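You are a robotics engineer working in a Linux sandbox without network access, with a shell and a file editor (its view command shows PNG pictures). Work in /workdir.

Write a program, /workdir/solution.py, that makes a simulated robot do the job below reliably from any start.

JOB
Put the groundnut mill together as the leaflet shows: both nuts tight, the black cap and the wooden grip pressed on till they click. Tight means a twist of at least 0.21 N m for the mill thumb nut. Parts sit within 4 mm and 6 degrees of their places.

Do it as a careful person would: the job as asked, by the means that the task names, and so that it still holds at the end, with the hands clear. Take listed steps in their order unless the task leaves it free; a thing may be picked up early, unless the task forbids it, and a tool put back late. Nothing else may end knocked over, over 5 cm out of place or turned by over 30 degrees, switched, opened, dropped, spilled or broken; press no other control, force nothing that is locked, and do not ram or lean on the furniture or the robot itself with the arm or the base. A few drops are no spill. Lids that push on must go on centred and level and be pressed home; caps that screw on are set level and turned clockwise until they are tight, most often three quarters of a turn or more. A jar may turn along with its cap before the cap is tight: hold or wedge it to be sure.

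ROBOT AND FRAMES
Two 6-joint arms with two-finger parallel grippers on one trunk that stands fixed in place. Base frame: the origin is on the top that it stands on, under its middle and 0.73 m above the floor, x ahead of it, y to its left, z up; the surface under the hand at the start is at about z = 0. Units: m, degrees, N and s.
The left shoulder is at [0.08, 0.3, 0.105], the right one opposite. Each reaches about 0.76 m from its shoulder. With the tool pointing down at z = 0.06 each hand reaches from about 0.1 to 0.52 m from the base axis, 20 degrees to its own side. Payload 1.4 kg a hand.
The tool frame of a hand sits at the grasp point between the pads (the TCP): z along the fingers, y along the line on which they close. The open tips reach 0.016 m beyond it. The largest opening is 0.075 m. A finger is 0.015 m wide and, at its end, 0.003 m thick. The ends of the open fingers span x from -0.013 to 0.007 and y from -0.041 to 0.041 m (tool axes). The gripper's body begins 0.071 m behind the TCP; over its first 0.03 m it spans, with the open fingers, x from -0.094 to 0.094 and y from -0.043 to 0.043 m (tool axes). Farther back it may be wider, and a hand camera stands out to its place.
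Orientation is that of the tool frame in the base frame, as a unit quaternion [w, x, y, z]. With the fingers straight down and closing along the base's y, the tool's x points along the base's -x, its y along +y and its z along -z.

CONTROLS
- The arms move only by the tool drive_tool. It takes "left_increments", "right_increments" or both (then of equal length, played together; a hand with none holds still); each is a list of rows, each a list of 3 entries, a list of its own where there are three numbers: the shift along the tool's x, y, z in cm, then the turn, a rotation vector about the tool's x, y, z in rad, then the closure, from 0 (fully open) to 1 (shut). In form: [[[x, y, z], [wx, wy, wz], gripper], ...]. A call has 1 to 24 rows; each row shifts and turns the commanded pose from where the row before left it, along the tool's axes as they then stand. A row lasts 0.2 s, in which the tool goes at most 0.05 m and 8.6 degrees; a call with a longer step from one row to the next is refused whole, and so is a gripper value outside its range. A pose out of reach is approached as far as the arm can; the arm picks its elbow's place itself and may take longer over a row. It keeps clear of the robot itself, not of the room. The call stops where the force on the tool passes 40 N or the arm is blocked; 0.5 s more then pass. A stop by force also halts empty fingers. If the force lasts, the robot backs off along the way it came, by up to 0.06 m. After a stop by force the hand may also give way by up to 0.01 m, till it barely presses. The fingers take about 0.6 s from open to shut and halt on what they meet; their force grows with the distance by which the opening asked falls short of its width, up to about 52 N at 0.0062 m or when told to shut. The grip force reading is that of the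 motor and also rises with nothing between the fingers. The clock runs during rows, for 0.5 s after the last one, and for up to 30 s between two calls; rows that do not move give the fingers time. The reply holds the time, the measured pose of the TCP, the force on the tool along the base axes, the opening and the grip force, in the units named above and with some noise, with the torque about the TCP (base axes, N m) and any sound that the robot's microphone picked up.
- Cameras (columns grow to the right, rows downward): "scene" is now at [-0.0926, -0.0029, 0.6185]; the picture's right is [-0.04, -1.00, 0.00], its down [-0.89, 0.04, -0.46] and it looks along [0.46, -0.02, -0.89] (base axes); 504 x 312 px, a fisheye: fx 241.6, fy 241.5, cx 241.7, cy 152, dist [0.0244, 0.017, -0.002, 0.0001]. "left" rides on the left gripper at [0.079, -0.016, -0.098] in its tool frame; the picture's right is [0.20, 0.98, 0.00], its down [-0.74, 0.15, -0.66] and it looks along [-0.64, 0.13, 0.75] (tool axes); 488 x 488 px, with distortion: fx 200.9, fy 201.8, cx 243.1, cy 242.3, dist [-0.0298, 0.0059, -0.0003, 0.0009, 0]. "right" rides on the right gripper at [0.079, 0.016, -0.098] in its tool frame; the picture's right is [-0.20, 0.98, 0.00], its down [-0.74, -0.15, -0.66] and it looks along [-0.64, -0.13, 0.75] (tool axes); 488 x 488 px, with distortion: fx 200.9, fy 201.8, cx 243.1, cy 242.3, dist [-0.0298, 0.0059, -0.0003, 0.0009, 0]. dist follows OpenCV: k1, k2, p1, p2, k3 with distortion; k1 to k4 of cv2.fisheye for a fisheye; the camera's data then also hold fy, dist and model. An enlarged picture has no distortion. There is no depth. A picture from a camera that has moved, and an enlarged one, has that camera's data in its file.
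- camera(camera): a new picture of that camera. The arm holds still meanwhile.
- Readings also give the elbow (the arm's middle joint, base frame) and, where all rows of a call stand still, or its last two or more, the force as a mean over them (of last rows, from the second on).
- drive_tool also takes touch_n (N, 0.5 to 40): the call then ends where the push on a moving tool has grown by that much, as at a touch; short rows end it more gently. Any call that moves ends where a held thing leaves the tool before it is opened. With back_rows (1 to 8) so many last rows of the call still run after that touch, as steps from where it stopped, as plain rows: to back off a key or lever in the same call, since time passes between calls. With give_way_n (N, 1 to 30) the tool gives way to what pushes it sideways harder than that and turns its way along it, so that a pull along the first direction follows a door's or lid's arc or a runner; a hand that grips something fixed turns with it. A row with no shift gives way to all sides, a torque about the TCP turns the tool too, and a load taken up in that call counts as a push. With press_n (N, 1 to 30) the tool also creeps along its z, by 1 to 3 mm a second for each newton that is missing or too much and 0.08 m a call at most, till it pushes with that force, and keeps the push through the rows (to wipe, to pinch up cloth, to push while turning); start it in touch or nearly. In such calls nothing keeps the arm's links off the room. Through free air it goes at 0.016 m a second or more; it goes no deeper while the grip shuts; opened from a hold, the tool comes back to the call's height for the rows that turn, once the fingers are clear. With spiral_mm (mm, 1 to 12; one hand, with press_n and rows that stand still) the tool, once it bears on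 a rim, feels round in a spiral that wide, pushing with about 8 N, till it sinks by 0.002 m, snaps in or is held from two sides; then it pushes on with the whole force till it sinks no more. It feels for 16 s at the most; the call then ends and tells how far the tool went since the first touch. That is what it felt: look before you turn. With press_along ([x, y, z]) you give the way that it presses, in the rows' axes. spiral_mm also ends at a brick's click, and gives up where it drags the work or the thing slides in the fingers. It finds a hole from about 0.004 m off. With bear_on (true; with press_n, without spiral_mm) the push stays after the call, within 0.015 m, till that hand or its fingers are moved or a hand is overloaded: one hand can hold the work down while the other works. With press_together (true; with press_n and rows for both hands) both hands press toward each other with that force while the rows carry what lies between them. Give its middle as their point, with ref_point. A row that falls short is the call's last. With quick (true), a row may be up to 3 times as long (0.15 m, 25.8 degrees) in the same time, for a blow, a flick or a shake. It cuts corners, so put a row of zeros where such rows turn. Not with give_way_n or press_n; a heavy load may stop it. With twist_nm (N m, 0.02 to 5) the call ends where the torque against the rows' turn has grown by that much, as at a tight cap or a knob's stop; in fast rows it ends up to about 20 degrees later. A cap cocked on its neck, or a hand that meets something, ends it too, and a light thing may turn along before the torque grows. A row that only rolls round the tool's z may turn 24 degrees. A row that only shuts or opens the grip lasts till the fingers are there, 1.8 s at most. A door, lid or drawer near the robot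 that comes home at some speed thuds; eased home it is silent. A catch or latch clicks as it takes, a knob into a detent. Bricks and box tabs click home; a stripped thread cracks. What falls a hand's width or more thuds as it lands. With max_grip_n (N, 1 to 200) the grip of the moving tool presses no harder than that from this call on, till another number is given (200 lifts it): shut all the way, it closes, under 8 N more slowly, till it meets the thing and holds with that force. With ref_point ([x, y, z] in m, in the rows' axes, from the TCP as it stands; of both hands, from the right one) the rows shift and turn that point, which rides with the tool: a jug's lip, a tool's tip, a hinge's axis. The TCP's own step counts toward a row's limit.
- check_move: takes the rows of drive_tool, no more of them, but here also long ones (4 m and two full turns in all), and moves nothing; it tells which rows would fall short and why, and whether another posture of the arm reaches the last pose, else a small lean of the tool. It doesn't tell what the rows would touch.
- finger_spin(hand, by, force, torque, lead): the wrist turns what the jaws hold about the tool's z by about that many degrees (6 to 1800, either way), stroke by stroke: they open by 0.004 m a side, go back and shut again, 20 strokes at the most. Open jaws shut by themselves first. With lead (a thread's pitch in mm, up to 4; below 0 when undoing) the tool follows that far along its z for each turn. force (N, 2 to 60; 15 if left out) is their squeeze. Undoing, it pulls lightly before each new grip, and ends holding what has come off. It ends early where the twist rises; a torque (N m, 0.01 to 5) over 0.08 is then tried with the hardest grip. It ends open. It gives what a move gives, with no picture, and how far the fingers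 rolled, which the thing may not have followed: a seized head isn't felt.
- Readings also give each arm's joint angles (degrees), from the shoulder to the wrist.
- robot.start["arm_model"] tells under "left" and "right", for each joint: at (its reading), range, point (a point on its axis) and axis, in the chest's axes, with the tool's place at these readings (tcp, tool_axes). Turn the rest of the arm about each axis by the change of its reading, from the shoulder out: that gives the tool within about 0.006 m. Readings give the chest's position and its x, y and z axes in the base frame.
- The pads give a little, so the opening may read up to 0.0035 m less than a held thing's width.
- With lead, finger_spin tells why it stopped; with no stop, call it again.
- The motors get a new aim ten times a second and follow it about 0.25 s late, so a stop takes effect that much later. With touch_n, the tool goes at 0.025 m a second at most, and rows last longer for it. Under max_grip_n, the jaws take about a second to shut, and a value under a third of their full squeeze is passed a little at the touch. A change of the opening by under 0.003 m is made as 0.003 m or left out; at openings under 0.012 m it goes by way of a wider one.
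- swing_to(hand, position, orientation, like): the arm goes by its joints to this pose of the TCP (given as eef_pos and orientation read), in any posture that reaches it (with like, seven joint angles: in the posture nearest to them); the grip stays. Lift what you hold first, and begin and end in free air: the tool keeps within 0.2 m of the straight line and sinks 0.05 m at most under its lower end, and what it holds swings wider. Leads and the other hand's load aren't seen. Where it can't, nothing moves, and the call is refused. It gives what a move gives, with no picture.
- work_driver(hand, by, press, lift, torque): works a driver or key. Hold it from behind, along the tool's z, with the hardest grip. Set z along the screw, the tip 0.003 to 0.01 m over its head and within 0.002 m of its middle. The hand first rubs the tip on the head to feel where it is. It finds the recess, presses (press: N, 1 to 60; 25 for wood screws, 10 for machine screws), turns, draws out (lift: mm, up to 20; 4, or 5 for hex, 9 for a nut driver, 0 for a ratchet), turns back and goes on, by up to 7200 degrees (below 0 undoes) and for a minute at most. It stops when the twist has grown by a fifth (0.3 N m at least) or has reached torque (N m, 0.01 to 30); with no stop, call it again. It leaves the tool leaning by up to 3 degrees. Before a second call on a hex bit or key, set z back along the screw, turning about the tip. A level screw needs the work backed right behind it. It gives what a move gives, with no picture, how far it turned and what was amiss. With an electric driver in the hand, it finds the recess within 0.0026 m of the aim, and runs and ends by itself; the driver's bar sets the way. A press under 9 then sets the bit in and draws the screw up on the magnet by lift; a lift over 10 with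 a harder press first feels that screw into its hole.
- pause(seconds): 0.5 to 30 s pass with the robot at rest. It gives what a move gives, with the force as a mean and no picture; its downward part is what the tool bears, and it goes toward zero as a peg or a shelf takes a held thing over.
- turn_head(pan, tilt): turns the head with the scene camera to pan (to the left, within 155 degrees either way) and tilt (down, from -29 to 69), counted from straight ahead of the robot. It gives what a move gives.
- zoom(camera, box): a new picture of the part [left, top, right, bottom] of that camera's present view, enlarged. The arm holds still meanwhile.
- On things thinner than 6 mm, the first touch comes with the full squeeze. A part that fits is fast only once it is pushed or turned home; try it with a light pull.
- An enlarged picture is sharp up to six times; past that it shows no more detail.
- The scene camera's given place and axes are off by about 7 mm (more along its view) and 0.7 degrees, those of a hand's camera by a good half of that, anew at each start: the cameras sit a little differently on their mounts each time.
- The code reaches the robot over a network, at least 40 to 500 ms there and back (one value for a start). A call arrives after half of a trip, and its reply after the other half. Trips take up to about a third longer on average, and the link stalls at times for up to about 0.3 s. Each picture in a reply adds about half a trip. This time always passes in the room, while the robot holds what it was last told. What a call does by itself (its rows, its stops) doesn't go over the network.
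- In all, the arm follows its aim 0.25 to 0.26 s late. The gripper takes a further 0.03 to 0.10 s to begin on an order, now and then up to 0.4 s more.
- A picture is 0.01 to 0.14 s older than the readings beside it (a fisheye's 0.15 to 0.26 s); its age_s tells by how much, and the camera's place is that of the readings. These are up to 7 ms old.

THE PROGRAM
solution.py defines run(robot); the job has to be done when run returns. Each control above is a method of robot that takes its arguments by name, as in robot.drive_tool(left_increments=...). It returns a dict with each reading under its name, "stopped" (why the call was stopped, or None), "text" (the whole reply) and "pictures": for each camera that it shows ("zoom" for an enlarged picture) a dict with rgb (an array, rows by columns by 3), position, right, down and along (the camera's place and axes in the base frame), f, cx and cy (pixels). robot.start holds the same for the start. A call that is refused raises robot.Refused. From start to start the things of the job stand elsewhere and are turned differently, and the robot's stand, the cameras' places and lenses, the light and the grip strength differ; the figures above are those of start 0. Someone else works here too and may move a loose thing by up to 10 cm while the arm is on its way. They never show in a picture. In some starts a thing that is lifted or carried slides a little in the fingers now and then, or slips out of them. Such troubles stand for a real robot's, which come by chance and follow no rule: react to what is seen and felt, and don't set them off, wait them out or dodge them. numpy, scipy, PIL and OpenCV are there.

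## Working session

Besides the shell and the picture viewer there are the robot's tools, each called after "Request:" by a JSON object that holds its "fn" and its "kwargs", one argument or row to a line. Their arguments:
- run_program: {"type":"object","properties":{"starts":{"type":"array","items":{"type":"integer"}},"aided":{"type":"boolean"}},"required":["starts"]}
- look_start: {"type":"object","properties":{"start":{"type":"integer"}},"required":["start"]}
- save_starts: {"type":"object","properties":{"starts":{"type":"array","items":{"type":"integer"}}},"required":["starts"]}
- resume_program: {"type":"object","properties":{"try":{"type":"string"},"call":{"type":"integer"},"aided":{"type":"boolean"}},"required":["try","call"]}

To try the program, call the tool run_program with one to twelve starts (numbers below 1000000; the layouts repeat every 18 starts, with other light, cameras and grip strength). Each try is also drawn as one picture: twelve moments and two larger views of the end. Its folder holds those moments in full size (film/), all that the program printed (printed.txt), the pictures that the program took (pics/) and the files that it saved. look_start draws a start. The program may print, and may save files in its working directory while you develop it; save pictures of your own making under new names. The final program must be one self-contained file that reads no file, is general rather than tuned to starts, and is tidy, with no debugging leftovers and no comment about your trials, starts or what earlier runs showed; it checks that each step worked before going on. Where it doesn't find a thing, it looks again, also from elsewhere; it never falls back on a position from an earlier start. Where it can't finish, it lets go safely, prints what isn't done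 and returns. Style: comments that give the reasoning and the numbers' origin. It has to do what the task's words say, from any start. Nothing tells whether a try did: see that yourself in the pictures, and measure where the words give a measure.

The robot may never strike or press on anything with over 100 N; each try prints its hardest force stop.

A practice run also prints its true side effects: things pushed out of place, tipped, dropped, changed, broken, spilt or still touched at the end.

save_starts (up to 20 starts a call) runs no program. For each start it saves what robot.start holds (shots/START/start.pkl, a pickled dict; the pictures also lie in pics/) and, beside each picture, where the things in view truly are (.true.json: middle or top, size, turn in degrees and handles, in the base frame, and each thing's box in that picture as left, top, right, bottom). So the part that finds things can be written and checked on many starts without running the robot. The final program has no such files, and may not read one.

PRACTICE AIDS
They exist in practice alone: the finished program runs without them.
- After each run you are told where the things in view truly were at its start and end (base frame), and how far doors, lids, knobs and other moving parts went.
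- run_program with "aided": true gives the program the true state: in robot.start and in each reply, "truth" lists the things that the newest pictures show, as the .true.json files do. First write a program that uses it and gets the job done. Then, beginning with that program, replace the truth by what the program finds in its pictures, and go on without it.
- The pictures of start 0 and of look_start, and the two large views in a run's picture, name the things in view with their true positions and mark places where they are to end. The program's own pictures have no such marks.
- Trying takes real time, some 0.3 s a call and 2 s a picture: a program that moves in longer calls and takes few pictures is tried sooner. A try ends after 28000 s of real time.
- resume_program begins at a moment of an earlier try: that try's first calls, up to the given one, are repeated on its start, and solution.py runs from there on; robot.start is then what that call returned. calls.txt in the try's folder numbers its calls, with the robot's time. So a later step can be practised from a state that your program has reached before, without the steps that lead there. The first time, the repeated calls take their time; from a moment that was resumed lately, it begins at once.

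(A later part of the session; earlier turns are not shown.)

```bash
cd /workdir/dev; cat pa_handle.py
```

```text
# ----------------------------------------------------------------------------
# Taking a part up, and putting it on its peg or on the table.
# ----------------------------------------------------------------------------
class Fitter(Planner):
    def come_near(self, arm, part, tool, way, gap):
        """Brings the hand in stages, each aimed by a picture, to about `way` from a pose in the part's frame."""
        self.bring_out(arm, part)
        self.travel(arm, shifted(part.T @ tool, 1.3 * way), gap)
        self.sight(arm, part, rough=True)
        arm.settle(shifted(part.T @ tool, 0.75 * way), within=2 * MM)
        self.sight(arm, part)

    def take_hold(self, part, move):
        """Brings the hand to a part and closes it."""
        arm, grasp, part.T = move.arm, move.grasp, move.source
        self.come_near(arm, part, grasp.start, approach(part.name, grasp, part.T), grasp.gap)
        if part.is_low:
            self.feel_table(arm, part.T @ grasp.start)
        stopped = arm.line(shifted(part.T @ grasp.start, 2 * MM * UP), touch_n=25)
        if stopped:
            raise Trouble(f"the fingers did not get to the {part.name}: {stopped}")
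        self.sight(arm, part)
        arm.settle(part.T @ grasp.start, within=1 * MM)
        # Closing centres it and sets it square to the pads.
        T = inverse(arm.tool) @ part.T @ grasp.start @ inverse(grasp.tool)
        T[1, 3] -= carry(T, grasp.point)[1]
        if part.name != "hopper":
            square = T[:3, 2] * ([0, 1, 0] if abs(T[1, 2]) > 0.7 else [1, 0, 1])
            T = turned_about(T, swing(T[:3, 2], square), carry(T, grasp.point))
        hold = Hold(arm, part, grasp, T)
        arm.set_gap(0)
        for _ in range(3):
            if arm.opening > grasp.width + 1 * MM:  # it has jammed askew; each new bite turns it further
                arm.set_gap(arm.opening + 5 * MM)
                arm.set_gap(0)
        if hold.empty:
            self.forget(part)
            raise Trouble(f"the fingers closed to {arm.opening / MM:.0f} mm on the {part.name}")
        self.hold = hold

    def feel_table(self, arm, goal):
        """A small part on its side shows its distance badly, so the fingertips go on down
        beside it until they meet the table. By then the arm has bent by some 2 mm."""
        def lowest(tool):
            return (hand_centres(tool[None], arm.opening)[0, :, 2] - HAND[:, 3]).min()
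        if not arm.line(shifted(goal, -(lowest(goal) + 0.02) * UP), 0.025, touch_n=10) or lowest(arm.tool) > 0.014:
            raise Trouble("the fingertips do not find the table")
        arm.is_at(shifted(arm.tool, -(lowest(arm.tool) + 2 * MM) * UP))

    def take(self, part, move):
        with self.noting_mishap(move.arm, move.source @ move.grasp.start):
            self.take_hold(part, move)
        short = LIFT
        for _ in range(3):  # it is lifted on by as much as it has slid down in the fingers
            stopped = move.arm.withdraw(short * UP)
            self.see_hold()
            if stopped:
                raise Trouble(f"the {part.name} could not be lifted: {stopped}")
            short = move.source[2, 3] + LIFT - self.hold.pose[2, 3]
            if short < 0.012 or part.name != "spindle":
                return

    def stand_up(self, hopper):
        """Tips the toppled hopper back onto its foot; returns False if no hand gets at it. On its cone it lies only
        10 degrees past its balance, which it passes once the top of its rim is drawn back by 16 mm or pressed
        down by 6. A hand that is tilted far does the second, and so gets under the rail on the wall."""
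        axis = hopper.T[:3, 2]
        rim = carry(hopper.T, [0, 0, 0.046]) + 0.0493 * unit(UP - axis[2] * axis)
        tips = rim + np.array([[25, 45], [25, -12], [-28, -12], [-28, 25]]) * MM @ [unit(axis * [1, 1, 0]), UP]
        headings, tilts = np.mgrid[0:360:15, 0:51:10].reshape(2, -1)
        tools = np.array([[pose(tip, hand_axes(heading * DEG, tilt * DEG)) @ pose((0, 0, -0.016)) for tip in tips]
                          for heading, tilt in zip(headings, tilts)])
        merits = np.array([self.wary(arm, tools[:, 1], self.space(arm, [hopper]).merit(arm, tools, 0.01).min(1))
                           - 0.1 * np.abs(np.nan_to_num(arm.joints(tools[:, 1]))[:, 4:]).sum(1) for arm in self.arms])
        merits = np.where(tilts > 30, np.minimum(merits, 0.2 + 0.1 * merits), merits)
        if merits.max() < ENOUGH:
            return False
        side, best = np.unravel_index(np.argmax(merits), merits.shape)
        arm, (_, before, beyond, _) = self.arms[side], tools[best]
        with self.noting_mishap(arm, before):
            self.come_near(arm, hopper, inverse(hopper.T) @ before, 0.044 * UP, 0.01)
            if not arm.line(before, touch_n=15):
                arm.settle(before, within=2 * MM)
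                arm.line(beyond, touch_n=15)
            arm.withdraw(0.037 * UP)
            self.loose.remove(hopper)
            self.survey()
            if any(part.toppled for part in self.named("hopper")):
                raise Trouble("the hopper does not stand up")
        return True

    def sight(self, arm, part, rough=False):
        """Corrects the arm's readings, and the part's turn, by how the hand's camera sees
        the part. The spindle is too slim for that; its holder serves instead."""
        mark = self.named("holder")[0] if part.name == "spindle" and part.T[2, 2] > 0.9 else part
        if part in self.fitted:  # the mill tells the hand's tilt far better than one small part
            self.get_bearings(arm)
        kind, reach = mark.kind, 0.032 if rough else 0.008  # in a new posture a hand is up to 25 mm off
        view = arm.look(around(np.vstack([carry(p.T, p.kind.corners) for p in (mark, part)]), reach))
        lean = 1.0 if kind.size > 0.025 else 0.5 if rough else 0.2  # a small part shows too little of its tilt
        rise = 0.1 if part.is_low else 0.4
        spread, guess, found = (reach * np.array([0.4, 0.4, rise]), np.array([lean, lean, 4]) * DEG), arm.tool, []
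        # From the head, the two ends of a part on its side look much alike.
        yaws = (-10, 10) * bool(kind.period or mark.T[2, 2] < 0.9) + (180,) * bool(mark.T[2, 2] < 0.9 and not part.doubted)
        for lean_by, yaw in [(0, 0), (-3, 0), (3, 0)] + [(0, yaw) for yaw in yaws]:
            arm.is_at(turned_about(guess, lean_by * DEG * guess[:3, 1], mark.middle))
            view.eye = arm.tool @ arm.mount
            T, support = locate(view, kind.solids, turned_about(mark.T, yaw * DEG * UP, mark.middle),
                                self.scene(mark) + [arm.hand()], spread, reach, wide=rough)
            found.append((support - 0.05 * bool(found), T, arm.tool))
            if support > 0.55:
                break
        support, T, tool = max(found, key=lambda f: f[0])
        if support < (0.35 if rough else 0.3):
            arm.is_at(guess)
            if rough and mark is part and part in self.loose:
                self.reconsider(arm, part, unseen=not part.doubted)
            self.forget(*{mark, part})
            raise Trouble(f"the {mark.name} is not where it was")
        # The part rests level, so a tilt in the picture is the hand's.
        tilt, middle = swing(T[:3, :3] @ mark.T[2, :3], UP), carry(T, kind.middle)
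        arm.is_at(shifted(turned_about(tool, tilt, middle), mark.middle - middle))
        arm.learn(6 * MM, 4 * DEG)
        turned = turn_of(T @ inverse(mark.T))[2] * bool(yaws)
        mark.T = turned_about(mark.T, turned * UP, mark.middle)
        if abs(turned) > 90 * DEG:
            part.doubted = True
            raise Mistaken(f"the {part.name} lies the other way round")
        view.eye = arm.tool @ arm.mount
        if mark is not part:
            self.see_lean([view], part, [arm.hand()])
        if kind.reversal is not None and self.was_lost(part):
            self.tell_ends(view, part, self.scene(part) + [arm.hand()])
        if mark is part and part in self.loose and not part.doubted and (support < 0.6 or self.was_lost(part)):
            self.reconsider(arm, part)

    def tell_ends(self, view, part, others):
        """The outline fits either way round; only the edges on an end face tell. Counted
        for and against, they favour the true way by 15 points or more, the false one by 7 at most."""
        reverse = part.T @ part.kind.reversal
        own, other = (edge_strengths(view, part.kind.solids, T, others) - 0.5 for T in (part.T, reverse))
        if other.sum() > max(own.sum() + 9, 0):
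            part.T = on_table(part.name, reverse)
            raise Mistaken(f"the {part.name} is the other way round")

    def reconsider(self, arm, part, unseen=False):
        """Tries the other ways in which a part might lie. After a fall it may have been made out
        by one end alone. If it has just gone `unseen`, any good fit will do, else only a better one."""
        kind, span, part.doubted = part.kind, max(1.5 * part.kind.size * self.was_lost(part), 0.015), True
        view = arm.look(around(carry(part.T, kind.corners), span))
        colours, others = Colours(view), self.scene(part) + [arm.hand()]
        starts = [T for rest in rests_of(part.name)[part.name == "spindle":]
                  for _, T in search(view, colours, kind, rest, part.middle - span, part.middle + span, others)[:1]]
        spread = np.array([4, 4, 0.7]) * MM, np.array([0.5, 0.5, 5]) * DEG
        fits = [locate(view, kind.solids, T, others, spread, 6 * MM) for T in [part.T] + starts]
        T, support = max(fits, key=lambda f: f[1])
        turned = min(length(turn_of(alias @ inverse(part.T))) for alias in alike(kind, T))
        differs = turned > 8 * DEG or length(carry(T, kind.middle) - part.middle) > 4 * MM
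        if support > 0.44 and (unseen or differs and support > fits[0][1] + 0.08):
            part.T = on_table(part.name, T)
            raise Mistaken(f"the {part.name} lies otherwise than it seemed")

    def see_lean(self, views, spindle, others, upright_at=None):
        """Measures how the spindle leans in its bore, in the mill by up to 3 degrees.
        Its hexagon, whose turn is not known, is left out."""
        others, mouth = others + self.scene(spindle) + [(spindle.kind.solids[2:], spindle.T)], np.array([0, 0, 0.015])
        starts = [spindle.T]
        if upright_at is not None:
            starts += [turned_about(upright_at, np.multiply(by, DEG), carry(upright_at, mouth))
                       for by in ((1.7, 0, 0), (-1.7, 0, 0), (0, 1.7, 0), (0, -1.7, 0))]
        spread = 0.3 * MM, [(0.8 + 0.7 * (len(views) > 1)) * DEG] * 2 + [1e-3]
        spindle.T = max((fit(views, spindle.kind.solids[:2], start, others, spread, upright_at, 3 * MM, mouth)
                         for start in starts), key=lambda f: f[1])[0]

    def see_hold(self, views=None):
        """Measures how the part sits in the fingers."""
        hold = self.hold
        arm, kind = hold.arm, hold.part.kind
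        if hold.empty:
            raise Trouble(f"the {kind.name} has slipped out of the fingers")
        views = [copy.copy(view) for view in views or [arm.look(around(carry(hold.pose, kind.corners), 6 * MM))]]
        for view in views:  # all this goes on in the tool's axes
            view.eye = inverse(arm.tool) @ view.eye
        others = [(solids, inverse(arm.tool) @ T) for solids, T in [arm.hand()] + self.scene()]
        if kind.name == "spindle":
            self.see_slide(views, others)
        T, pivot = hold.T, hold.grasp.point
        spread = (np.array([1.5, 0.7, 1.5]) * MM, np.array([2, 3, 2]) * DEG)
        seen, support = fit(views, kind.solids, T, others, spread, hold.gripped, 2.5 * MM, pivot)
        if kind.name in ("hopper", "bridge"):  # the near end alone can fit well, with the far one 8 mm off
            other, match = max((fit(views, kind.solids, turned_about(T, 4 * DEG * by, hold.point(pivot)), others,
                                    (3 * MM, 5 * DEG), T, 2.5 * MM, pivot) for by in (np.zeros(3), *np.eye(3), *-np.eye(3))),
                               key=lambda f: f[1])
            if match > support + 0.03:
                seen, support = other, match
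        if support < 0.45:  # it has slid between the pads or, unless its peg holds it upright, turned on them
            turns = [(0, a, 0) for a in (0, -6, 6, -12, 12, -20, 20, -30, 30)]
            turns += [a * T[:3, :3] @ unit(np.cross(pivot, UP)) for a in (-16, -8, 8, 16) if kind.name == "hopper"]
            starts = sorted((slide_to_edges(views[0], kind.solids, turned_about(T, np.multiply(by, DEG), hold.point(pivot)),
                                            others, 0.012) for by in turns[:1 if hold.threaded else None]),
                            key=lambda start: -start[1])
            spread = (np.array([8, 1, 8]) * MM, spread[1] if hold.threaded else np.array([5, 20, 5]) * DEG)
            best = support + 0.08
            for start, _ in starts[:3]:
                other, match = fit(views, kind.solids, start, others, spread, T, 3 * MM, pivot)
                # Its weight and its peg shift it up or down; a fit that has gone far sideways has gone astray.
                aside = length((arm.tool[:3, :3] @ (carry(other, pivot) - carry(T, pivot)))[:2])
                worth = match - 0.02 * max(aside / MM - 4, 0)
                if worth > best:
                    seen, support, best = other, match, worth
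        if not kind.period:  # a round part's spin does not show
            seen = pose(seen[:3, 3], turn(swing(T[:3, 2], seen[:3, 2])) @ T[:3, :3])
        hold.T, slid = seen, inverse(hold.gripped) @ seen
        if support > 0.45 and (length(carry(slid, pivot) - pivot) > 2.5 * MM or length(turn_of(slid)) > 5 * DEG):
            hold.gripped = seen

    def see_slide(self, views, others):
        """The spindle's flanks look the same however far it has slid, so its edges are counted
        for each slide. The true one stands out by 10 points or more, a chance one by 2."""
        hold = self.hold
        slides = [pose((0, 0, -by * MM)) for by in (0, *range(-12, 60, 2))]
        counts = [sum(np.sum(edge_strengths(view, hold.part.kind.solids, hold.T @ slide, others) - 0.3) for view in views)
                  for slide in slides]
        slide = slides[np.argmax(counts)]
        if max(counts) > counts[0] + 6:
            hold.T, hold.gripped = hold.T @ slide, hold.gripped @ slide
            hold.grasp = copy.copy(hold.grasp)
            hold.grasp.point = carry(inverse(slide), hold.grasp.point)

    def put_down(self, target):
        """Sets the held part on the table. If it has swung far round in the fingers,
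        the hand comes down as it took it, and the table swings it back."""
        hold, arm = self.hold, self.hold.arm
        self.travel(arm, shifted(self.setting_down(target), 0.035 * UP))
        self.see_hold()
        arm.settle(shifted(self.setting_down(target), 0.02 * UP), within=3 * MM)
        arm.line(shifted(target @ self.hold.as_on_table().tool, -3 * MM * UP), 0.025, touch_n=20)
        arm.set_gap(hold.grasp.gap)
        hold.part.T, hold.part.reach, self.hold = settled(hold.part.name, target), 1.0, None
        hold.part.staged += 1
        arm.withdraw(approach(hold.part.name, hold.grasp, target))

    def set_aside(self, *wished):
        """Sets the held part down at the first of some poses that the hand can bring it to, or else on any free spot."""
        hold = self.hold
        space, grasps = self.space(hold.arm), [hold.as_on_table()]
        for T in list(wished) + self.free_spots(hold.part, wished[-1]):
            (merit,), (target,) = self.pick_merits(space, hold.arm, hold.part.name, T, grasps)
            if merit > -0.1:
                return self.put_down(target)
        raise Trouble(f"there is nowhere to put the {hold.part.name} down")

    def setting_down(self, target):
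        """The tool's pose as the held part first touches the table on its way to a target."""
        tool = target @ self.hold.as_on_table().tool
        return shifted(tool, -carry(tool @ self.hold.T, self.hold.part.kind.skin)[:, 2].min() * UP)

    # ---- putting on

    def see_peg(self, views, seat):
        """How far the top of the peg that takes a part is from where it should be. Seen in
        the same pictures as the part, it makes up for what the bearings are off as well."""
        others = [self.hold.arm.hand()] + self.load()
        if seat.name == "nut":
            stud = STAND[6 if seat.place[0, 3] > 0 else 4]
            others += [([s for s in STAND if s is not stud], self.stand)] + self.scene()[1:]
            return (fit(views, [stud], self.stand, others, (np.array([1.5, 1.5, 0.7]) * MM, 1e-3))[0] - self.stand)[:3, 3]
        if seat.name == "grip":  # a level hand sees the crank's turn badly, so that is kept as it was seen from above
            crank, pin = self.fitted[CRANK], [PIN * MM, 0, 0.041]
            T = max((fit(views, crank.kind.solids, turned_about(crank.T, a * DEG * UP, crank.T[:3, 3]),
                         self.scene(crank) + others, (2 * MM, np.array([1, 1, 0.6]) * DEG), crank.T, pivot=np.zeros(3))
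                     for a in (0, -3, 3)), key=lambda f: f[1])[0]
            return carry(T, pin) - carry(self.stand @ SEATS[CRANK].place, pin)
        spindle = self.fitted[SPINDLE]
        self.see_lean(views, spindle, others, upright(self.stand[:3, 3] + SEATS[SPINDLE].height * UP, yaw_of(spindle.T)))
        return carry(spindle.T, [0, 0, 0.187]) - self.stand[:3, 3] - TIP * MM * UP

    def observe(self, seat=None):
        """Tells where the held part is over the stand, or over the peg of a seat. Returns its pose."""
        arm = self.hold.arm
        if arm.at_mill:  # less the last correction by the peg
            arm.is_at(*arm.at_mill)
        views = [self.get_bearings(arm)]
        if seat or self.hold.part.name == "spindle":  # its tip hangs far below the pads
            views.append(self.second_eye(arm))
        self.see_hold(views)
        if seat:
            arm.is_at(shifted(arm.tool, -self.see_peg(views, seat)))
        return self.hold.pose

    def line_up(self, goal, mouths, peg):
        """Brings the held part to a pose, by eye, above all its points `mouths`.
        The arm scatters by most of a millimetre from one move to the next."""
        hold = self.hold
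        for attempt in range(6):
            T = self.observe(peg)
            miss = np.linalg.norm((carry(goal, mouths) - carry(T, mouths)) * [1, 1, 0.5], axis=1).max()
            if miss < (1.3 + 0.2 * attempt + 0.2 * (len(mouths) - 1)) * MM and angle_between(T[:3, 2], UP) < 1.5 * DEG:
                return
            hold.arm.settle(hold.tool_for(goal), hold.point(mouths.mean(0)))

    def pass_gate(self, goal, mouths, peg):
        """Starts the held part on a peg; `goal` is its pose as the two just meet. A nudge too
        short to build up a harmful force tries the way, and a picture tells whether it has sunk."""
        arm = self.hold.arm
        for x, y in ((0, 0), (0, 0), (1, 0), (-1, 0), (0, 1), (0, -1)):
            self.line_up(shifted(goal, np.array([2.5 * x, 2.5 * y, 3]) * MM), mouths, peg)
            point, down = self.hold.point(mouths.mean(0)), 0
            for depth in (11 * MM, 4 * MM):
                arm.nudge(point, -depth * UP, 3)
                down, sunk = down + depth, goal[2, 3] - self.observe(peg)[2, 3]
                if sunk > 3.5 * MM:
                    self.hold.threaded = True
                    return
                if sunk < 1 * MM:
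                    break
            arm.nudge(point, down * UP, 2)
        raise Trouble(f"the {self.hold.part.name} does not go on")

    def start_on(self, move):
        """Takes the held part to the mill and through its gates."""
        hold, arm, seat = self.hold, move.arm, move.seat
        self.bring_out(arm)
        self.travel(arm, hold.tool_for(move.at(seat.top + 15 * MM, move.twist)))
        for height, mouths in seat.gates:
            twist = move.twist if height == seat.top else 0.0
            if self.observe()[2, 3] - height > 0.025:
                arm.line(hold.tool_for(move.at(height + 6 * MM, twist)), touch_n=15)
            else:
                arm.settle(hold.tool_for(move.at(height + 4 * MM, twist)), hold.point(mouths.mean(0)))
            self.pass_gate(move.at(height, twist), mouths, seat if len(mouths) == 1 and height > 0.1 else None)

    def lower(self, goal, tries=4):
        """Lowers the held part along its peg. Returns whether it has got to the goal.
        Where it binds, it is lifted a little and straightened first."""
        hold = self.hold
        for attempt in range(tries):
            if attempt:
                hold.arm.line(hold.tool_for(shifted(goal, (short + 2 * MM) * UP)))
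                self.observe()
            hold.arm.line(hold.tool_for(goal), 0.025, touch_n=12 + 4 * attempt)
            *aside, short = (self.observe() - goal)[:3, 3]
            if short < 3.5 * MM:  # on its peg it shows up to 6 mm aside; the grip's peg swings with the crank
                return length(aside) < 9 * MM or hold.part.name == "grip"
            if length(aside) > 5 * MM:  # it has missed a peg, and straightening it would drag the mill
                break
        return False

    def let_go(self, move):
        """Opens the hand and lifts it clear of the mill."""
        arm, seat, grasp, part = move.arm, move.seat, self.hold.grasp, self.hold.part
        roomy = self.space(arm).clearance(arm, arm.q[None], grasp.gap)[0] > 5 * MM
        arm.set_gap(grasp.gap if roomy else grasp.width + 10 * MM)
        part.fall = max(self.hold.pose[2, 3], seat.release) - seat.height
        part.T, self.hold = move.at(seat.height), None
        if part in self.loose:
            self.loose.remove(part)
            self.fitted.append(part)
        arm.withdraw(UP * max(seat.top + 0.012 - seat.height - part.fall, 0.02))

    def rise_of(self, arm, part, highest):
        """Measures how far above its seat a part has come to rest, up to `highest`. Returns None if it is
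        not there: a part that is has a support of 0.35 or more, and the bare mill gives about 0.2."""
        self.vantage(arm, 0.02)
        view = self.get_bearings(arm, also=[(part.kind.solids, shifted(part.T, highest * UP))])
        others = self.scene(part) + [arm.hand()]
        for _ in range(2):
            fits = [fit([view], part.kind.solids, shifted(part.T, rise * UP), others, ([2 * MM, 2 * MM, 4 * MM], 1 * DEG),
                        reach=3 * MM, pivot=np.zeros(3)) for rise in np.arange(0, highest + 0.006, 0.006)]
            # A part that was felt to go down has to show clearly that it has not.
            T, support = max(fits, key=lambda f: f[1] + 0.1 * (f is fits[0]))
            if support > 0.29:
                return T[2, 3] - part.T[2, 3]
            view = self.second_eye(arm)
        return None

    def back_off(self):
        """Takes each hand into free air: straight up, or if it is empty and that is better, backwards."""
        for arm in (arm for arm in self.arms if not is_parked(arm) and self.stand is not None):
            load, space, paths = self.load_points(arm), self.space(arm), []
            if load is None and arm.gap == 0:
                arm.set_gap(arm.opening + 12 * MM)
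            for way in [UP] + [-arm.tool[:3, 2]] * (load is None):
                path = arm.joints([shifted(arm.tool, far * way) for far in np.arange(0, 0.2, 0.01)])
                path = path[:max(np.argmin(np.r_[arm.linkage.slack(path), -1] > 0), 1)]
                room = space.clearance(arm, path, arm.opening, load)
                count = np.argmax(room > 0.012) + 1 if room.max() > 0.012 else len(path)
                paths.append((np.minimum(room[:count] - 0.004, 0).sum() + min(room.max(), 0.012), path[1:count]))
            path = max(paths, key=lambda p: p[0])[1]
            if len(path):
                arm.follow(path)
        if self.hold:
            self.hold.threaded = False
```

```bash
cd /workdir/dev; ls /workdir/runs | tail -14; d=$(ls -d /workdir/runs/057*142*); grep -n "heard\|####\|Mishap\|=== TAKE" $d/log.txt | tail -60 | cut -c1-220; cat $d/printed.txt | tail -20
```

```text
056_start210
056_start211
057_start132
057_start133
057_start134
057_start135
057_start136
057_start137
057_start138
057_start139
057_start140
057_start141
057_start142
057_start143
39:[19] === TAKE bowl left merit 0.42 at [413.86 502.71  16.99] head 30 tilt 28 -> head -0 tilt 28 pt [ 0.  0. 18.] twist 0 skew 0 SEAT
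117:[50] #### saved 1 cpu 41
118:[50] === TAKE spindle left merit 0.95 at [429.83  62.2   99.49] head -30 tilt 34 -> head -0 tilt 34 pt [  0.   0. 125.] twist 0 skew 0 SEAT
203:[85] #### saved 2 cpu 49
204:[85] === TAKE lower burr left merit 0.75 at [176.62 109.5    7.49] head -140 tilt 28 -> head -0 tilt 28 pt [0. 0. 9.] twist 0 skew 0 SEAT
291:[117] #### saved 3 cpu 57
292:[117] === TAKE upper burr left merit 0.95 at [287.8   93.32  10.48] head -40 tilt 34 -> head -0 tilt 34 pt [0. 0. 9.] twist 0 skew 0 SEAT
386:[148] #### saved 4 cpu 69
387:[148] === TAKE worm right merit 0.90 at [168.93 276.92  16.99] head 80 tilt 43 -> head 60 tilt 43 pt [ 0.  0. 22.] twist 0 skew 0 [320.  50.]
433:[170] === TAKE worm left merit 0.60 at [320.  50.  17.] head -40 tilt 28 -> head -0 tilt 28 pt [ 0.  0. 22.] twist 0 skew 0 SEAT
547:[210] #### saved 5 cpu 78
548:[210] === TAKE hopper left merit 1.21 at [205.03 493.78  26.01] head 96 tilt 28 -> head -60 tilt 28 pt [42.   24.25 40.  ] twist 0 skew 0 [200. 110.]
604:[230] === TAKE hopper left merit 0.91 at [200. 110.  26.] head -60 tilt 38 -> head 30 tilt 38 pt [42.   24.25 40.  ] twist 0 skew 0 SEAT
722:[260] #### saved 6 cpu 97
723:[260] === TAKE bridge left merit 0.24 at [291.05 272.8    6.99] head -57 tilt 39 -> head -66 tilt 39 pt [0. 0. 8.] twist 15 skew 0 SEAT
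991:[317] #### saved 7 cpu 125
992:[317] === TAKE nut left merit 0.98 at [392.03 -44.13   9.5 ] head -40 tilt 28 -> head 10 tilt 28 pt [ 0.  0. 13.] twist 0 skew 0 SEAT
1237:[422] #### saved 8 cpu 141
1238:[422] === TAKE nut right merit 1.34 at [193.4  224.71   9.5 ] head 80 tilt 34 -> head 50 tilt 34 pt [ 0.  0. 13.] twist 0 skew 0 [350. -10.]
1292:[443] === TAKE nut left merit 0.98 at [350.  -10.    9.5] head -40 tilt 28 -> head -10 tilt 28 pt [ 0.  0. 13.] twist 0 skew 0 SEAT
1545:[551] #### saved 9 cpu 162
1546:[551] === TAKE collar left merit 0.53 at [527.24 133.59  14.99] head -0 tilt 28 -> head -0 tilt 28 pt [ 0.  0. 19.] twist 0 skew 0 SEAT
1669:[594] #### saved 10 cpu 172
1670:[594] === TAKE crank left merit 0.59 at [523.57 312.62  20.49] head 74 tilt 34 -> head 22 tilt 34 pt [30.  0.  7.] twist 0 skew 14 SEAT
1767:[627] #### saved 11 cpu 199
1768:[627] === TAKE cap left merit 0.70 at [176.64   3.15  10.  ] head -60 tilt 43 -> head -50 tilt 43 pt [ 0.  0. 11.] twist 0 skew 0 SEAT
1917:[676]    drive l 3  [404.6 276.1 209.7] F [ 0  0 24] M [ 0.06 -0.01  0.01] o 21.1 g 53  heard: snap
1932:[681] #### saved 12 cpu 211
2041:[725] === TAKE grip left merit 0.75 at [264.64  -6.53  13.56] head -69 tilt 3 -> head 20 tilt 90 pt [ 0.  0. 20.] twist 0 skew 0 SEAT
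2232:[808]    drive l 4  [392.8 170.7 242.3] F [0 0 4] M [0.01 0.01 0.05] o 23.8 g 53  heard: pop
2477:[896]    drive r 1  [409.7 167.2 217.2] F [-1 -1  0] M [-0.01  0.11  0.01] o 70.7 g 52  heard: snap
2498:[903] === TAKE cap left merit 0.58 at [404.31 267.94 214.5 ] head 30 tilt 39 -> head 30 tilt 39 pt [ 0.  0. 11.] twist 0 skew 0 SEAT
2598:[942] === TAKE cap left merit 0.60 at [404.31 267.94 214.5 ] head 10 tilt 34 -> head 10 tilt 34 pt [ 0.  0. 11.] twist 0 skew 0 SEAT
2695:[980] === TAKE cap left merit 0.62 at [404.31 267.94 214.5 ] head 30 tilt 43 -> head 30 tilt 43 pt [ 0.  0. 11.] twist 0 skew 0 SEAT
2802:[1022] === TAKE cap left merit 0.63 at [404.31 267.94 214.5 ] head 10 tilt 34 -> head 10 tilt 34 pt [ 0.  0. 11.] twist 0 skew 0 SEAT
2961:[1088] === TAKE cap left merit 0.64 at [404.31 267.94 214.5 ] head 10 tilt 34 -> head 10 tilt 34 pt [ 0.  0. 11.] twist 0 skew 0 SEAT
3117:[1152] === TAKE cap left merit 0.63 at [404.31 267.94 214.5 ] head 10 tilt 34 -> head 10 tilt 34 pt [ 0.  0. 11.] twist 0 skew 0 SEAT
3213:[1190] === TAKE cap left merit 0.63 at [404.31 267.94 214.5 ] head 10 tilt 34 -> head 10 tilt 34 pt [ 0.  0. 11.] twist 0 skew 0 SEAT
3311:[1229] === TAKE cap left merit 0.63 at [404.31 267.94 214.5 ] head 10 tilt 34 -> head 10 tilt 34 pt [ 0.  0. 11.] twist 0 skew 0 SEAT
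3460:[1291] === TAKE cap left merit 0.59 at [404.31 267.94 214.5 ] head 10 tilt 34 -> head 10 tilt 34 pt [ 0.  0. 11.] twist 0 skew 0 SEAT
3563:[1333] === TAKE cap left merit 0.62 at [404.31 267.94 214.5 ] head 10 tilt 34 -> head 10 tilt 34 pt [ 0.  0. 11.] twist 0 skew 0 SEAT
3718:[1397] === TAKE cap left merit 0.63 at [404.31 267.94 214.5 ] head 10 tilt 34 -> head 10 tilt 34 pt [ 0.  0. 11.] twist 0 skew 0 SEAT
3814:[1435] === TAKE cap left merit 0.60 at [404.31 267.94 214.5 ] head 10 tilt 34 -> head 10 tilt 34 pt [ 0.  0. 11.] twist 0 skew 0 SEAT
3914:[1476] === TAKE cap left merit 0.59 at [404.31 267.94 214.5 ] head 10 tilt 34 -> head 10 tilt 34 pt [ 0.  0. 11.] twist 0 skew 0 SEAT
4066:[1538] === TAKE cap left merit 0.62 at [404.31 267.94 214.5 ] head 10 tilt 34 -> head 10 tilt 34 pt [ 0.  0. 11.] twist 0 skew 0 SEAT
4177:[1584] === TAKE cap left merit 0.60 at [404.31 267.94 214.5 ] head 30 tilt 39 -> head 30 tilt 39 pt [ 0.  0. 11.] twist 0 skew 0 SEAT
1018 the cap does not click; 1186 the cap does not click; 1329 the cap does not click; 1472 the cap does not click; 1623 the cap does not click; Giving up: the cap does not click. Not done: grip
```

```bash
cd /workdir/dev; cat p6_arm.py
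```

```text
# ----------------------------------------------------------------------------
# Driving an arm accurately in spite of its soft, sticky joints.
# ----------------------------------------------------------------------------
WIDEST = 0.075


class Trouble(Exception):
    """A step did not work out; the message says what was seen or felt."""


class Mistaken(Exception):
    """A thing lies otherwise than was thought, which is no fault of the move."""


class Arm:
    """Poses given to and got from an Arm are true ones. Pictures supply what the motors'
    readings lack: the joints' `offsets`, and for the rest a turn (`bias`) and a shift (`drift`)."""

    # A joint follows only once its aim is this far beyond it (measured in small steps).
    PLAY = np.array([0.05, 0.1, 0.1, 0.75, 0.6, 0.7]) * DEG
    SAG = np.array([0.4, 1, 1, 2, 1.2, 1.2]) * DEG  # in free air no joint trails its aim by more
    STIFFNESS = np.array([200, 240, 190, 11, 11, 10])  # N m a radian, measured while pressing

    def __init__(self, robot, side, sounds):
        self.robot, self.side, self.sounds = robot, side, sounds
        self.linkage = Linkage(robot.start["arm_model"][side], np.array(robot.start["chest position"]))
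        self.offsets, self.bias, self.drift, self.sightings = np.zeros(6), np.eye(4), np.zeros(3), []
        self.read(robot.start)
        self.aim, self.gap = self.q.copy(), WIDEST
        self.lean = np.zeros(6)  # how much of its play each joint has taken up, -1 to 1
        self.lens = View(robot.start["pictures"][side])
        self.given_mount = inverse(self.linkage.tool(self.q)) @ self.lens.eye
        self.mount = self.given_mount
        self.at_mill = None  # the tool's true pose and the joints when the mill was last seen
        self.trail = np.zeros((0, 6))  # the last way points it has passed, which lead back out of a corner

    def read(self, reply):
        w, x, y, z = reply[self.side + "_orientation"]
        self.q = self.linkage.joints(pose(reply[self.side + "_eef_pos"], Rotation.from_quat([x, y, z, w]).as_matrix()))
        self.opening = reply[self.side + "_opening"]
        self.listen(reply)

    def listen(self, reply):
        heard = reply["text"].partition("heard:")[2].partition("\n")[0]
        self.sounds += heard.replace(",", " ").split()

    @property
    def tool(self):
        return self.tools(self.q)

    def tools(self, q):
        T = self.linkage.tool(q + self.offsets) @ self.bias
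        T[..., :3, 3] += self.drift
        return T

    def joints(self, T):
        T = np.array(T)
        T[..., :3, 3] -= self.drift
        return self.linkage.joints(T @ inverse(self.bias)) - self.offsets

    def is_at(self, T, q=None):
        """Takes note that the tool truly is at T, with the joints as they are or at q."""
        reading = self.linkage.tool((self.q if q is None else q) + self.offsets)
        self.bias, self.drift = pose(axes=reading[:3, :3].T @ T[:3, :3]), T[:3, 3] - reading[:3, 3]

    def learn(self, shift, angle):
        """Keeps the tool's present pose as a sighting, good to a shift and an angle."""
        self.sightings = [s for s in self.sightings if np.abs(s[0] - self.q).max() > 6 * DEG]
        self.sightings.append((self.q, self.tool, np.repeat([shift, angle], 3)))
        self.fit_offsets()

    def unlearn(self):
        """Goes back to the oldest sighting: the later ones may be of a stand that had been moved."""
        self.sightings, self.at_mill = self.sightings[:1], None
        if self.sightings:
            self.fit_offsets()

    def fit_offsets(self):
        """Fits the joints' offsets to the sightings. That carries what was seen over to other postures."""
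        q, seen, errors = (np.array(column) for column in zip(*self.sightings))
        # Big joints are found up to a degree off, the wrist's up to 6; the arm's foot some millimetres.
        likely = np.r_[np.array([0.7, 0.7, 0.7, 3, 3, 4]) * DEG, [6 * MM] * 3]

        def misses(x):
            tools = self.linkage.tool(q + x[:6])
            turns = Rotation.from_matrix(seen[:, :3, :3] @ tools[:, :3, :3].transpose(0, 2, 1)).as_rotvec()
            return np.r_[(np.c_[(seen - tools)[:, :3, 3] - x[6:], turns] / errors).ravel(), x / likely]
        self.offsets = least_squares(misses, np.r_[self.offsets, 0, 0, 0], x_scale=likely, loss="soft_l1").x[:6]
        self.is_at(seen[-1], q[-1])

    def hand(self):
        """The hand as an entry of a scene: it hides things from its camera."""
        return hand_solids(self.opening), self.tool

    def look(self, points):
        """An enlarged picture of the given points from the hand's camera."""
        self.lens.eye = self.tool @ self.mount
        reply = self.robot.zoom(camera=self.side, box=self.lens.box_around(points))
        view = View(reply["pictures"]["zoom"])
        self.listen(reply)
        # The wrist creeps on after a move; the picture tells where it has got to.
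        self.q = self.linkage.joints(view.eye @ inverse(self.given_mount))
        view.eye = self.tool @ self.mount
        return view

    def find_mount(self):
        """Places the camera on the hand by the two open fingertips, which must
        show dark against a plain ground. Their corners lie at `tips`."""
        tips = np.array([[6.5, side * (self.opening / MM / 2 + 1.3), 15.5] for side in (-1, 1)]) * MM
        view = self.look(carry(self.tool, np.vstack([tips + [0, side * 0.022, 0] for side in (-1, 1)])))
        view.eye = self.given_mount
        grey = view.rgb.mean(2)
        dark = np.argwhere(grey < 0.55 * np.median(grey))[:, ::-1]
        seen = []
        for pixel in view.project(tips):
            near = dark[np.linalg.norm(dark - pixel, axis=1) < 0.1 * view.focal[0]]
            if len(near) < 50:
                raise Trouble(f"the {self.side} fingertips do not show")
            seen.append(near[near[:, 1] < near[:, 1].min() + 4].mean(0))
        offset = least_squares(lambda by: (view.project(tips + by * MM) - seen).ravel(), np.zeros(3)).x
        self.mount = shifted(self.given_mount, -offset * MM)

    def send(self, aims, gap=None, **how):
        """Plays joint aims as rows of drive_tool. A change of the fingers' gap comes
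        first, in a row of its own. Returns why it stopped, or None."""
        gap = self.gap if gap is None else float(np.clip(gap, 0, WIDEST))
        rows, last = [], self.aim
        for aim in [self.aim] * (gap != self.gap) + list(aims):
            whole = inverse(self.linkage.tool(last)) @ self.linkage.tool(aim)
            # A row may go 50 mm and 8.6 degrees at most.
            count = int(max(length(whole[:3, 3]) / 0.044, length(turn_of(whole)) / (7.5 * DEG))) + 1
            between = np.linspace(last, aim, count + 1)
            for a, b in zip(between, between[1:]):
                step = inverse(self.linkage.tool(a)) @ self.linkage.tool(b)
                rows.append((b, [(step[:3, 3] * 100).tolist(), turn_of(step).tolist(), 1 - gap / WIDEST]))
            last = aim
        for first in range(0, len(rows), 24):
            some, sag = rows[first:first + 24], self.aim - self.q
            reply = self.robot.drive_tool(**{self.side + "_increments": [row for _, row in some]}, **how)
            self.read(reply)
            self.gap = gap
            for aim, _ in some:
                self.lean = np.clip(self.lean + (aim - self.aim) / self.PLAY / 2, -1, 1)
                self.aim = aim
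            if reply["stopped"] or "commanded pose is now the measured" in reply["text"]:
                self.aim, self.lean = self.q.copy(), np.zeros(6)
                return (reply["stopped"] or "it fell short").partition(";")[0]
            if "out of reach" in reply["text"]:
                self.aim = self.q + sag
                return "it was out of reach"
        return None

    @property
    def sag(self):
        """How far the joints' load holds them back from their aims."""
        return self.aim - self.q - self.lean * self.PLAY

    def follow(self, path, gap=None, sag=None, **how):
        """Takes the joints along a path, aiming ahead of each by its sag and its play."""
        sag = self.sag if sag is None else sag
        aims, lean = [], self.lean
        for before, q in zip([self.q, *path], path):
            # The play is crossed gradually, or the readings' scatter would make it hunt.
            lean = np.clip(lean + (q - before) / (0.3 * DEG), -1, 1)
            aims.append(q + sag + lean * self.PLAY)
        stopped = self.send(aims + aims[-1:], gap, **how)
        if not stopped:
            self.lean = lean
        return stopped

    def through(self, poses, **how):
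        path = self.joints(poses)
        if np.min(self.linkage.slack(path)) < -1 * DEG:
            raise Trouble("a move would leave the arm's reach")
        return self.follow(path, **how)

    def line(self, goal, speed=0.05, **how):
        """Moves the tool straight to a pose, at `speed` in m/s."""
        start = self.tool
        far = max(length(goal[:3, 3] - start[:3, 3]), 0.15 * length(turn_of(inverse(start) @ goal)))
        count = int(far / (0.2 * speed)) + 1
        return self.through([blend(start, goal, (n + 1) / count) for n in range(count)], **how)

    def withdraw(self, by):
        """Shifts the tool straight by a vector, as far as the arm reaches."""
        path = self.joints([shifted(self.tool, share * by) for share in np.linspace(0, 1, int(length(by) / 0.01) + 2)[1:]])
        path = path[:np.argmin(np.r_[self.linkage.slack(path), -1] > 0)]
        return self.follow(path) if len(path) else None

    def slopes(self, point):
        """How a point of the tool (tool axes) moves with each joint, 3 x 6."""
        return np.array([carry(T, point) - carry(self.tool, point) for T in self.tools(self.q + np.eye(6) * 1e-4)]).T / 1e-4

    def nudge(self, point, by, rows=1, force=0.0, **how):
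        """Shifts a point of the tool by the three big joints alone. They have hardly any play, so
        this is the exact way to go a few millimetres. `force` (N) is added to the point's downward
        push: each joint is aimed ahead by as much as its share will bend it, or the soft wrist
        would turn the push aside."""
        slopes = self.slopes(point)
        step = np.r_[np.linalg.solve(slopes[:, :3], by), 0, 0, 0] - force * slopes[2] / self.STIFFNESS
        aims = [np.clip(self.aim + step * min(n / rows, 1), self.linkage.low, self.linkage.high) for n in range(1, rows + 2)]
        return self.send(aims, **how)

    def settle(self, goal, point=(0, 0, 0), within=0.9 * MM):
        """Brings the tool to a pose, above all its `point` (tool axes)."""
        for attempt in range(4):
            if np.abs(self.aim - self.q)[3:5].max() > 4.5 * DEG:  # some 5 N bend the wrist so; more would shove the mill
                self.send([self.q + np.clip(self.aim - self.q, -self.SAG, self.SAG)])
                raise Trouble(f"the {self.side} hand has caught on something")
            miss = carry(goal, point) - carry(self.tool, point)
            if attempt < 2 and (length(turn_of(inverse(goal) @ self.tool)) > 0.9 * DEG or length(miss) > 5 * MM):
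                stopped = self.line(goal)
            elif length(miss) > within:
                stopped = self.nudge(point, miss * (1 if length(miss) > 2 * MM else 0.7))
            else:
                return
            if stopped:
                raise Trouble(f"the {self.side} hand was stopped: {stopped}")

    def set_gap(self, gap, **how):
        return self.send([], gap, **how)
```

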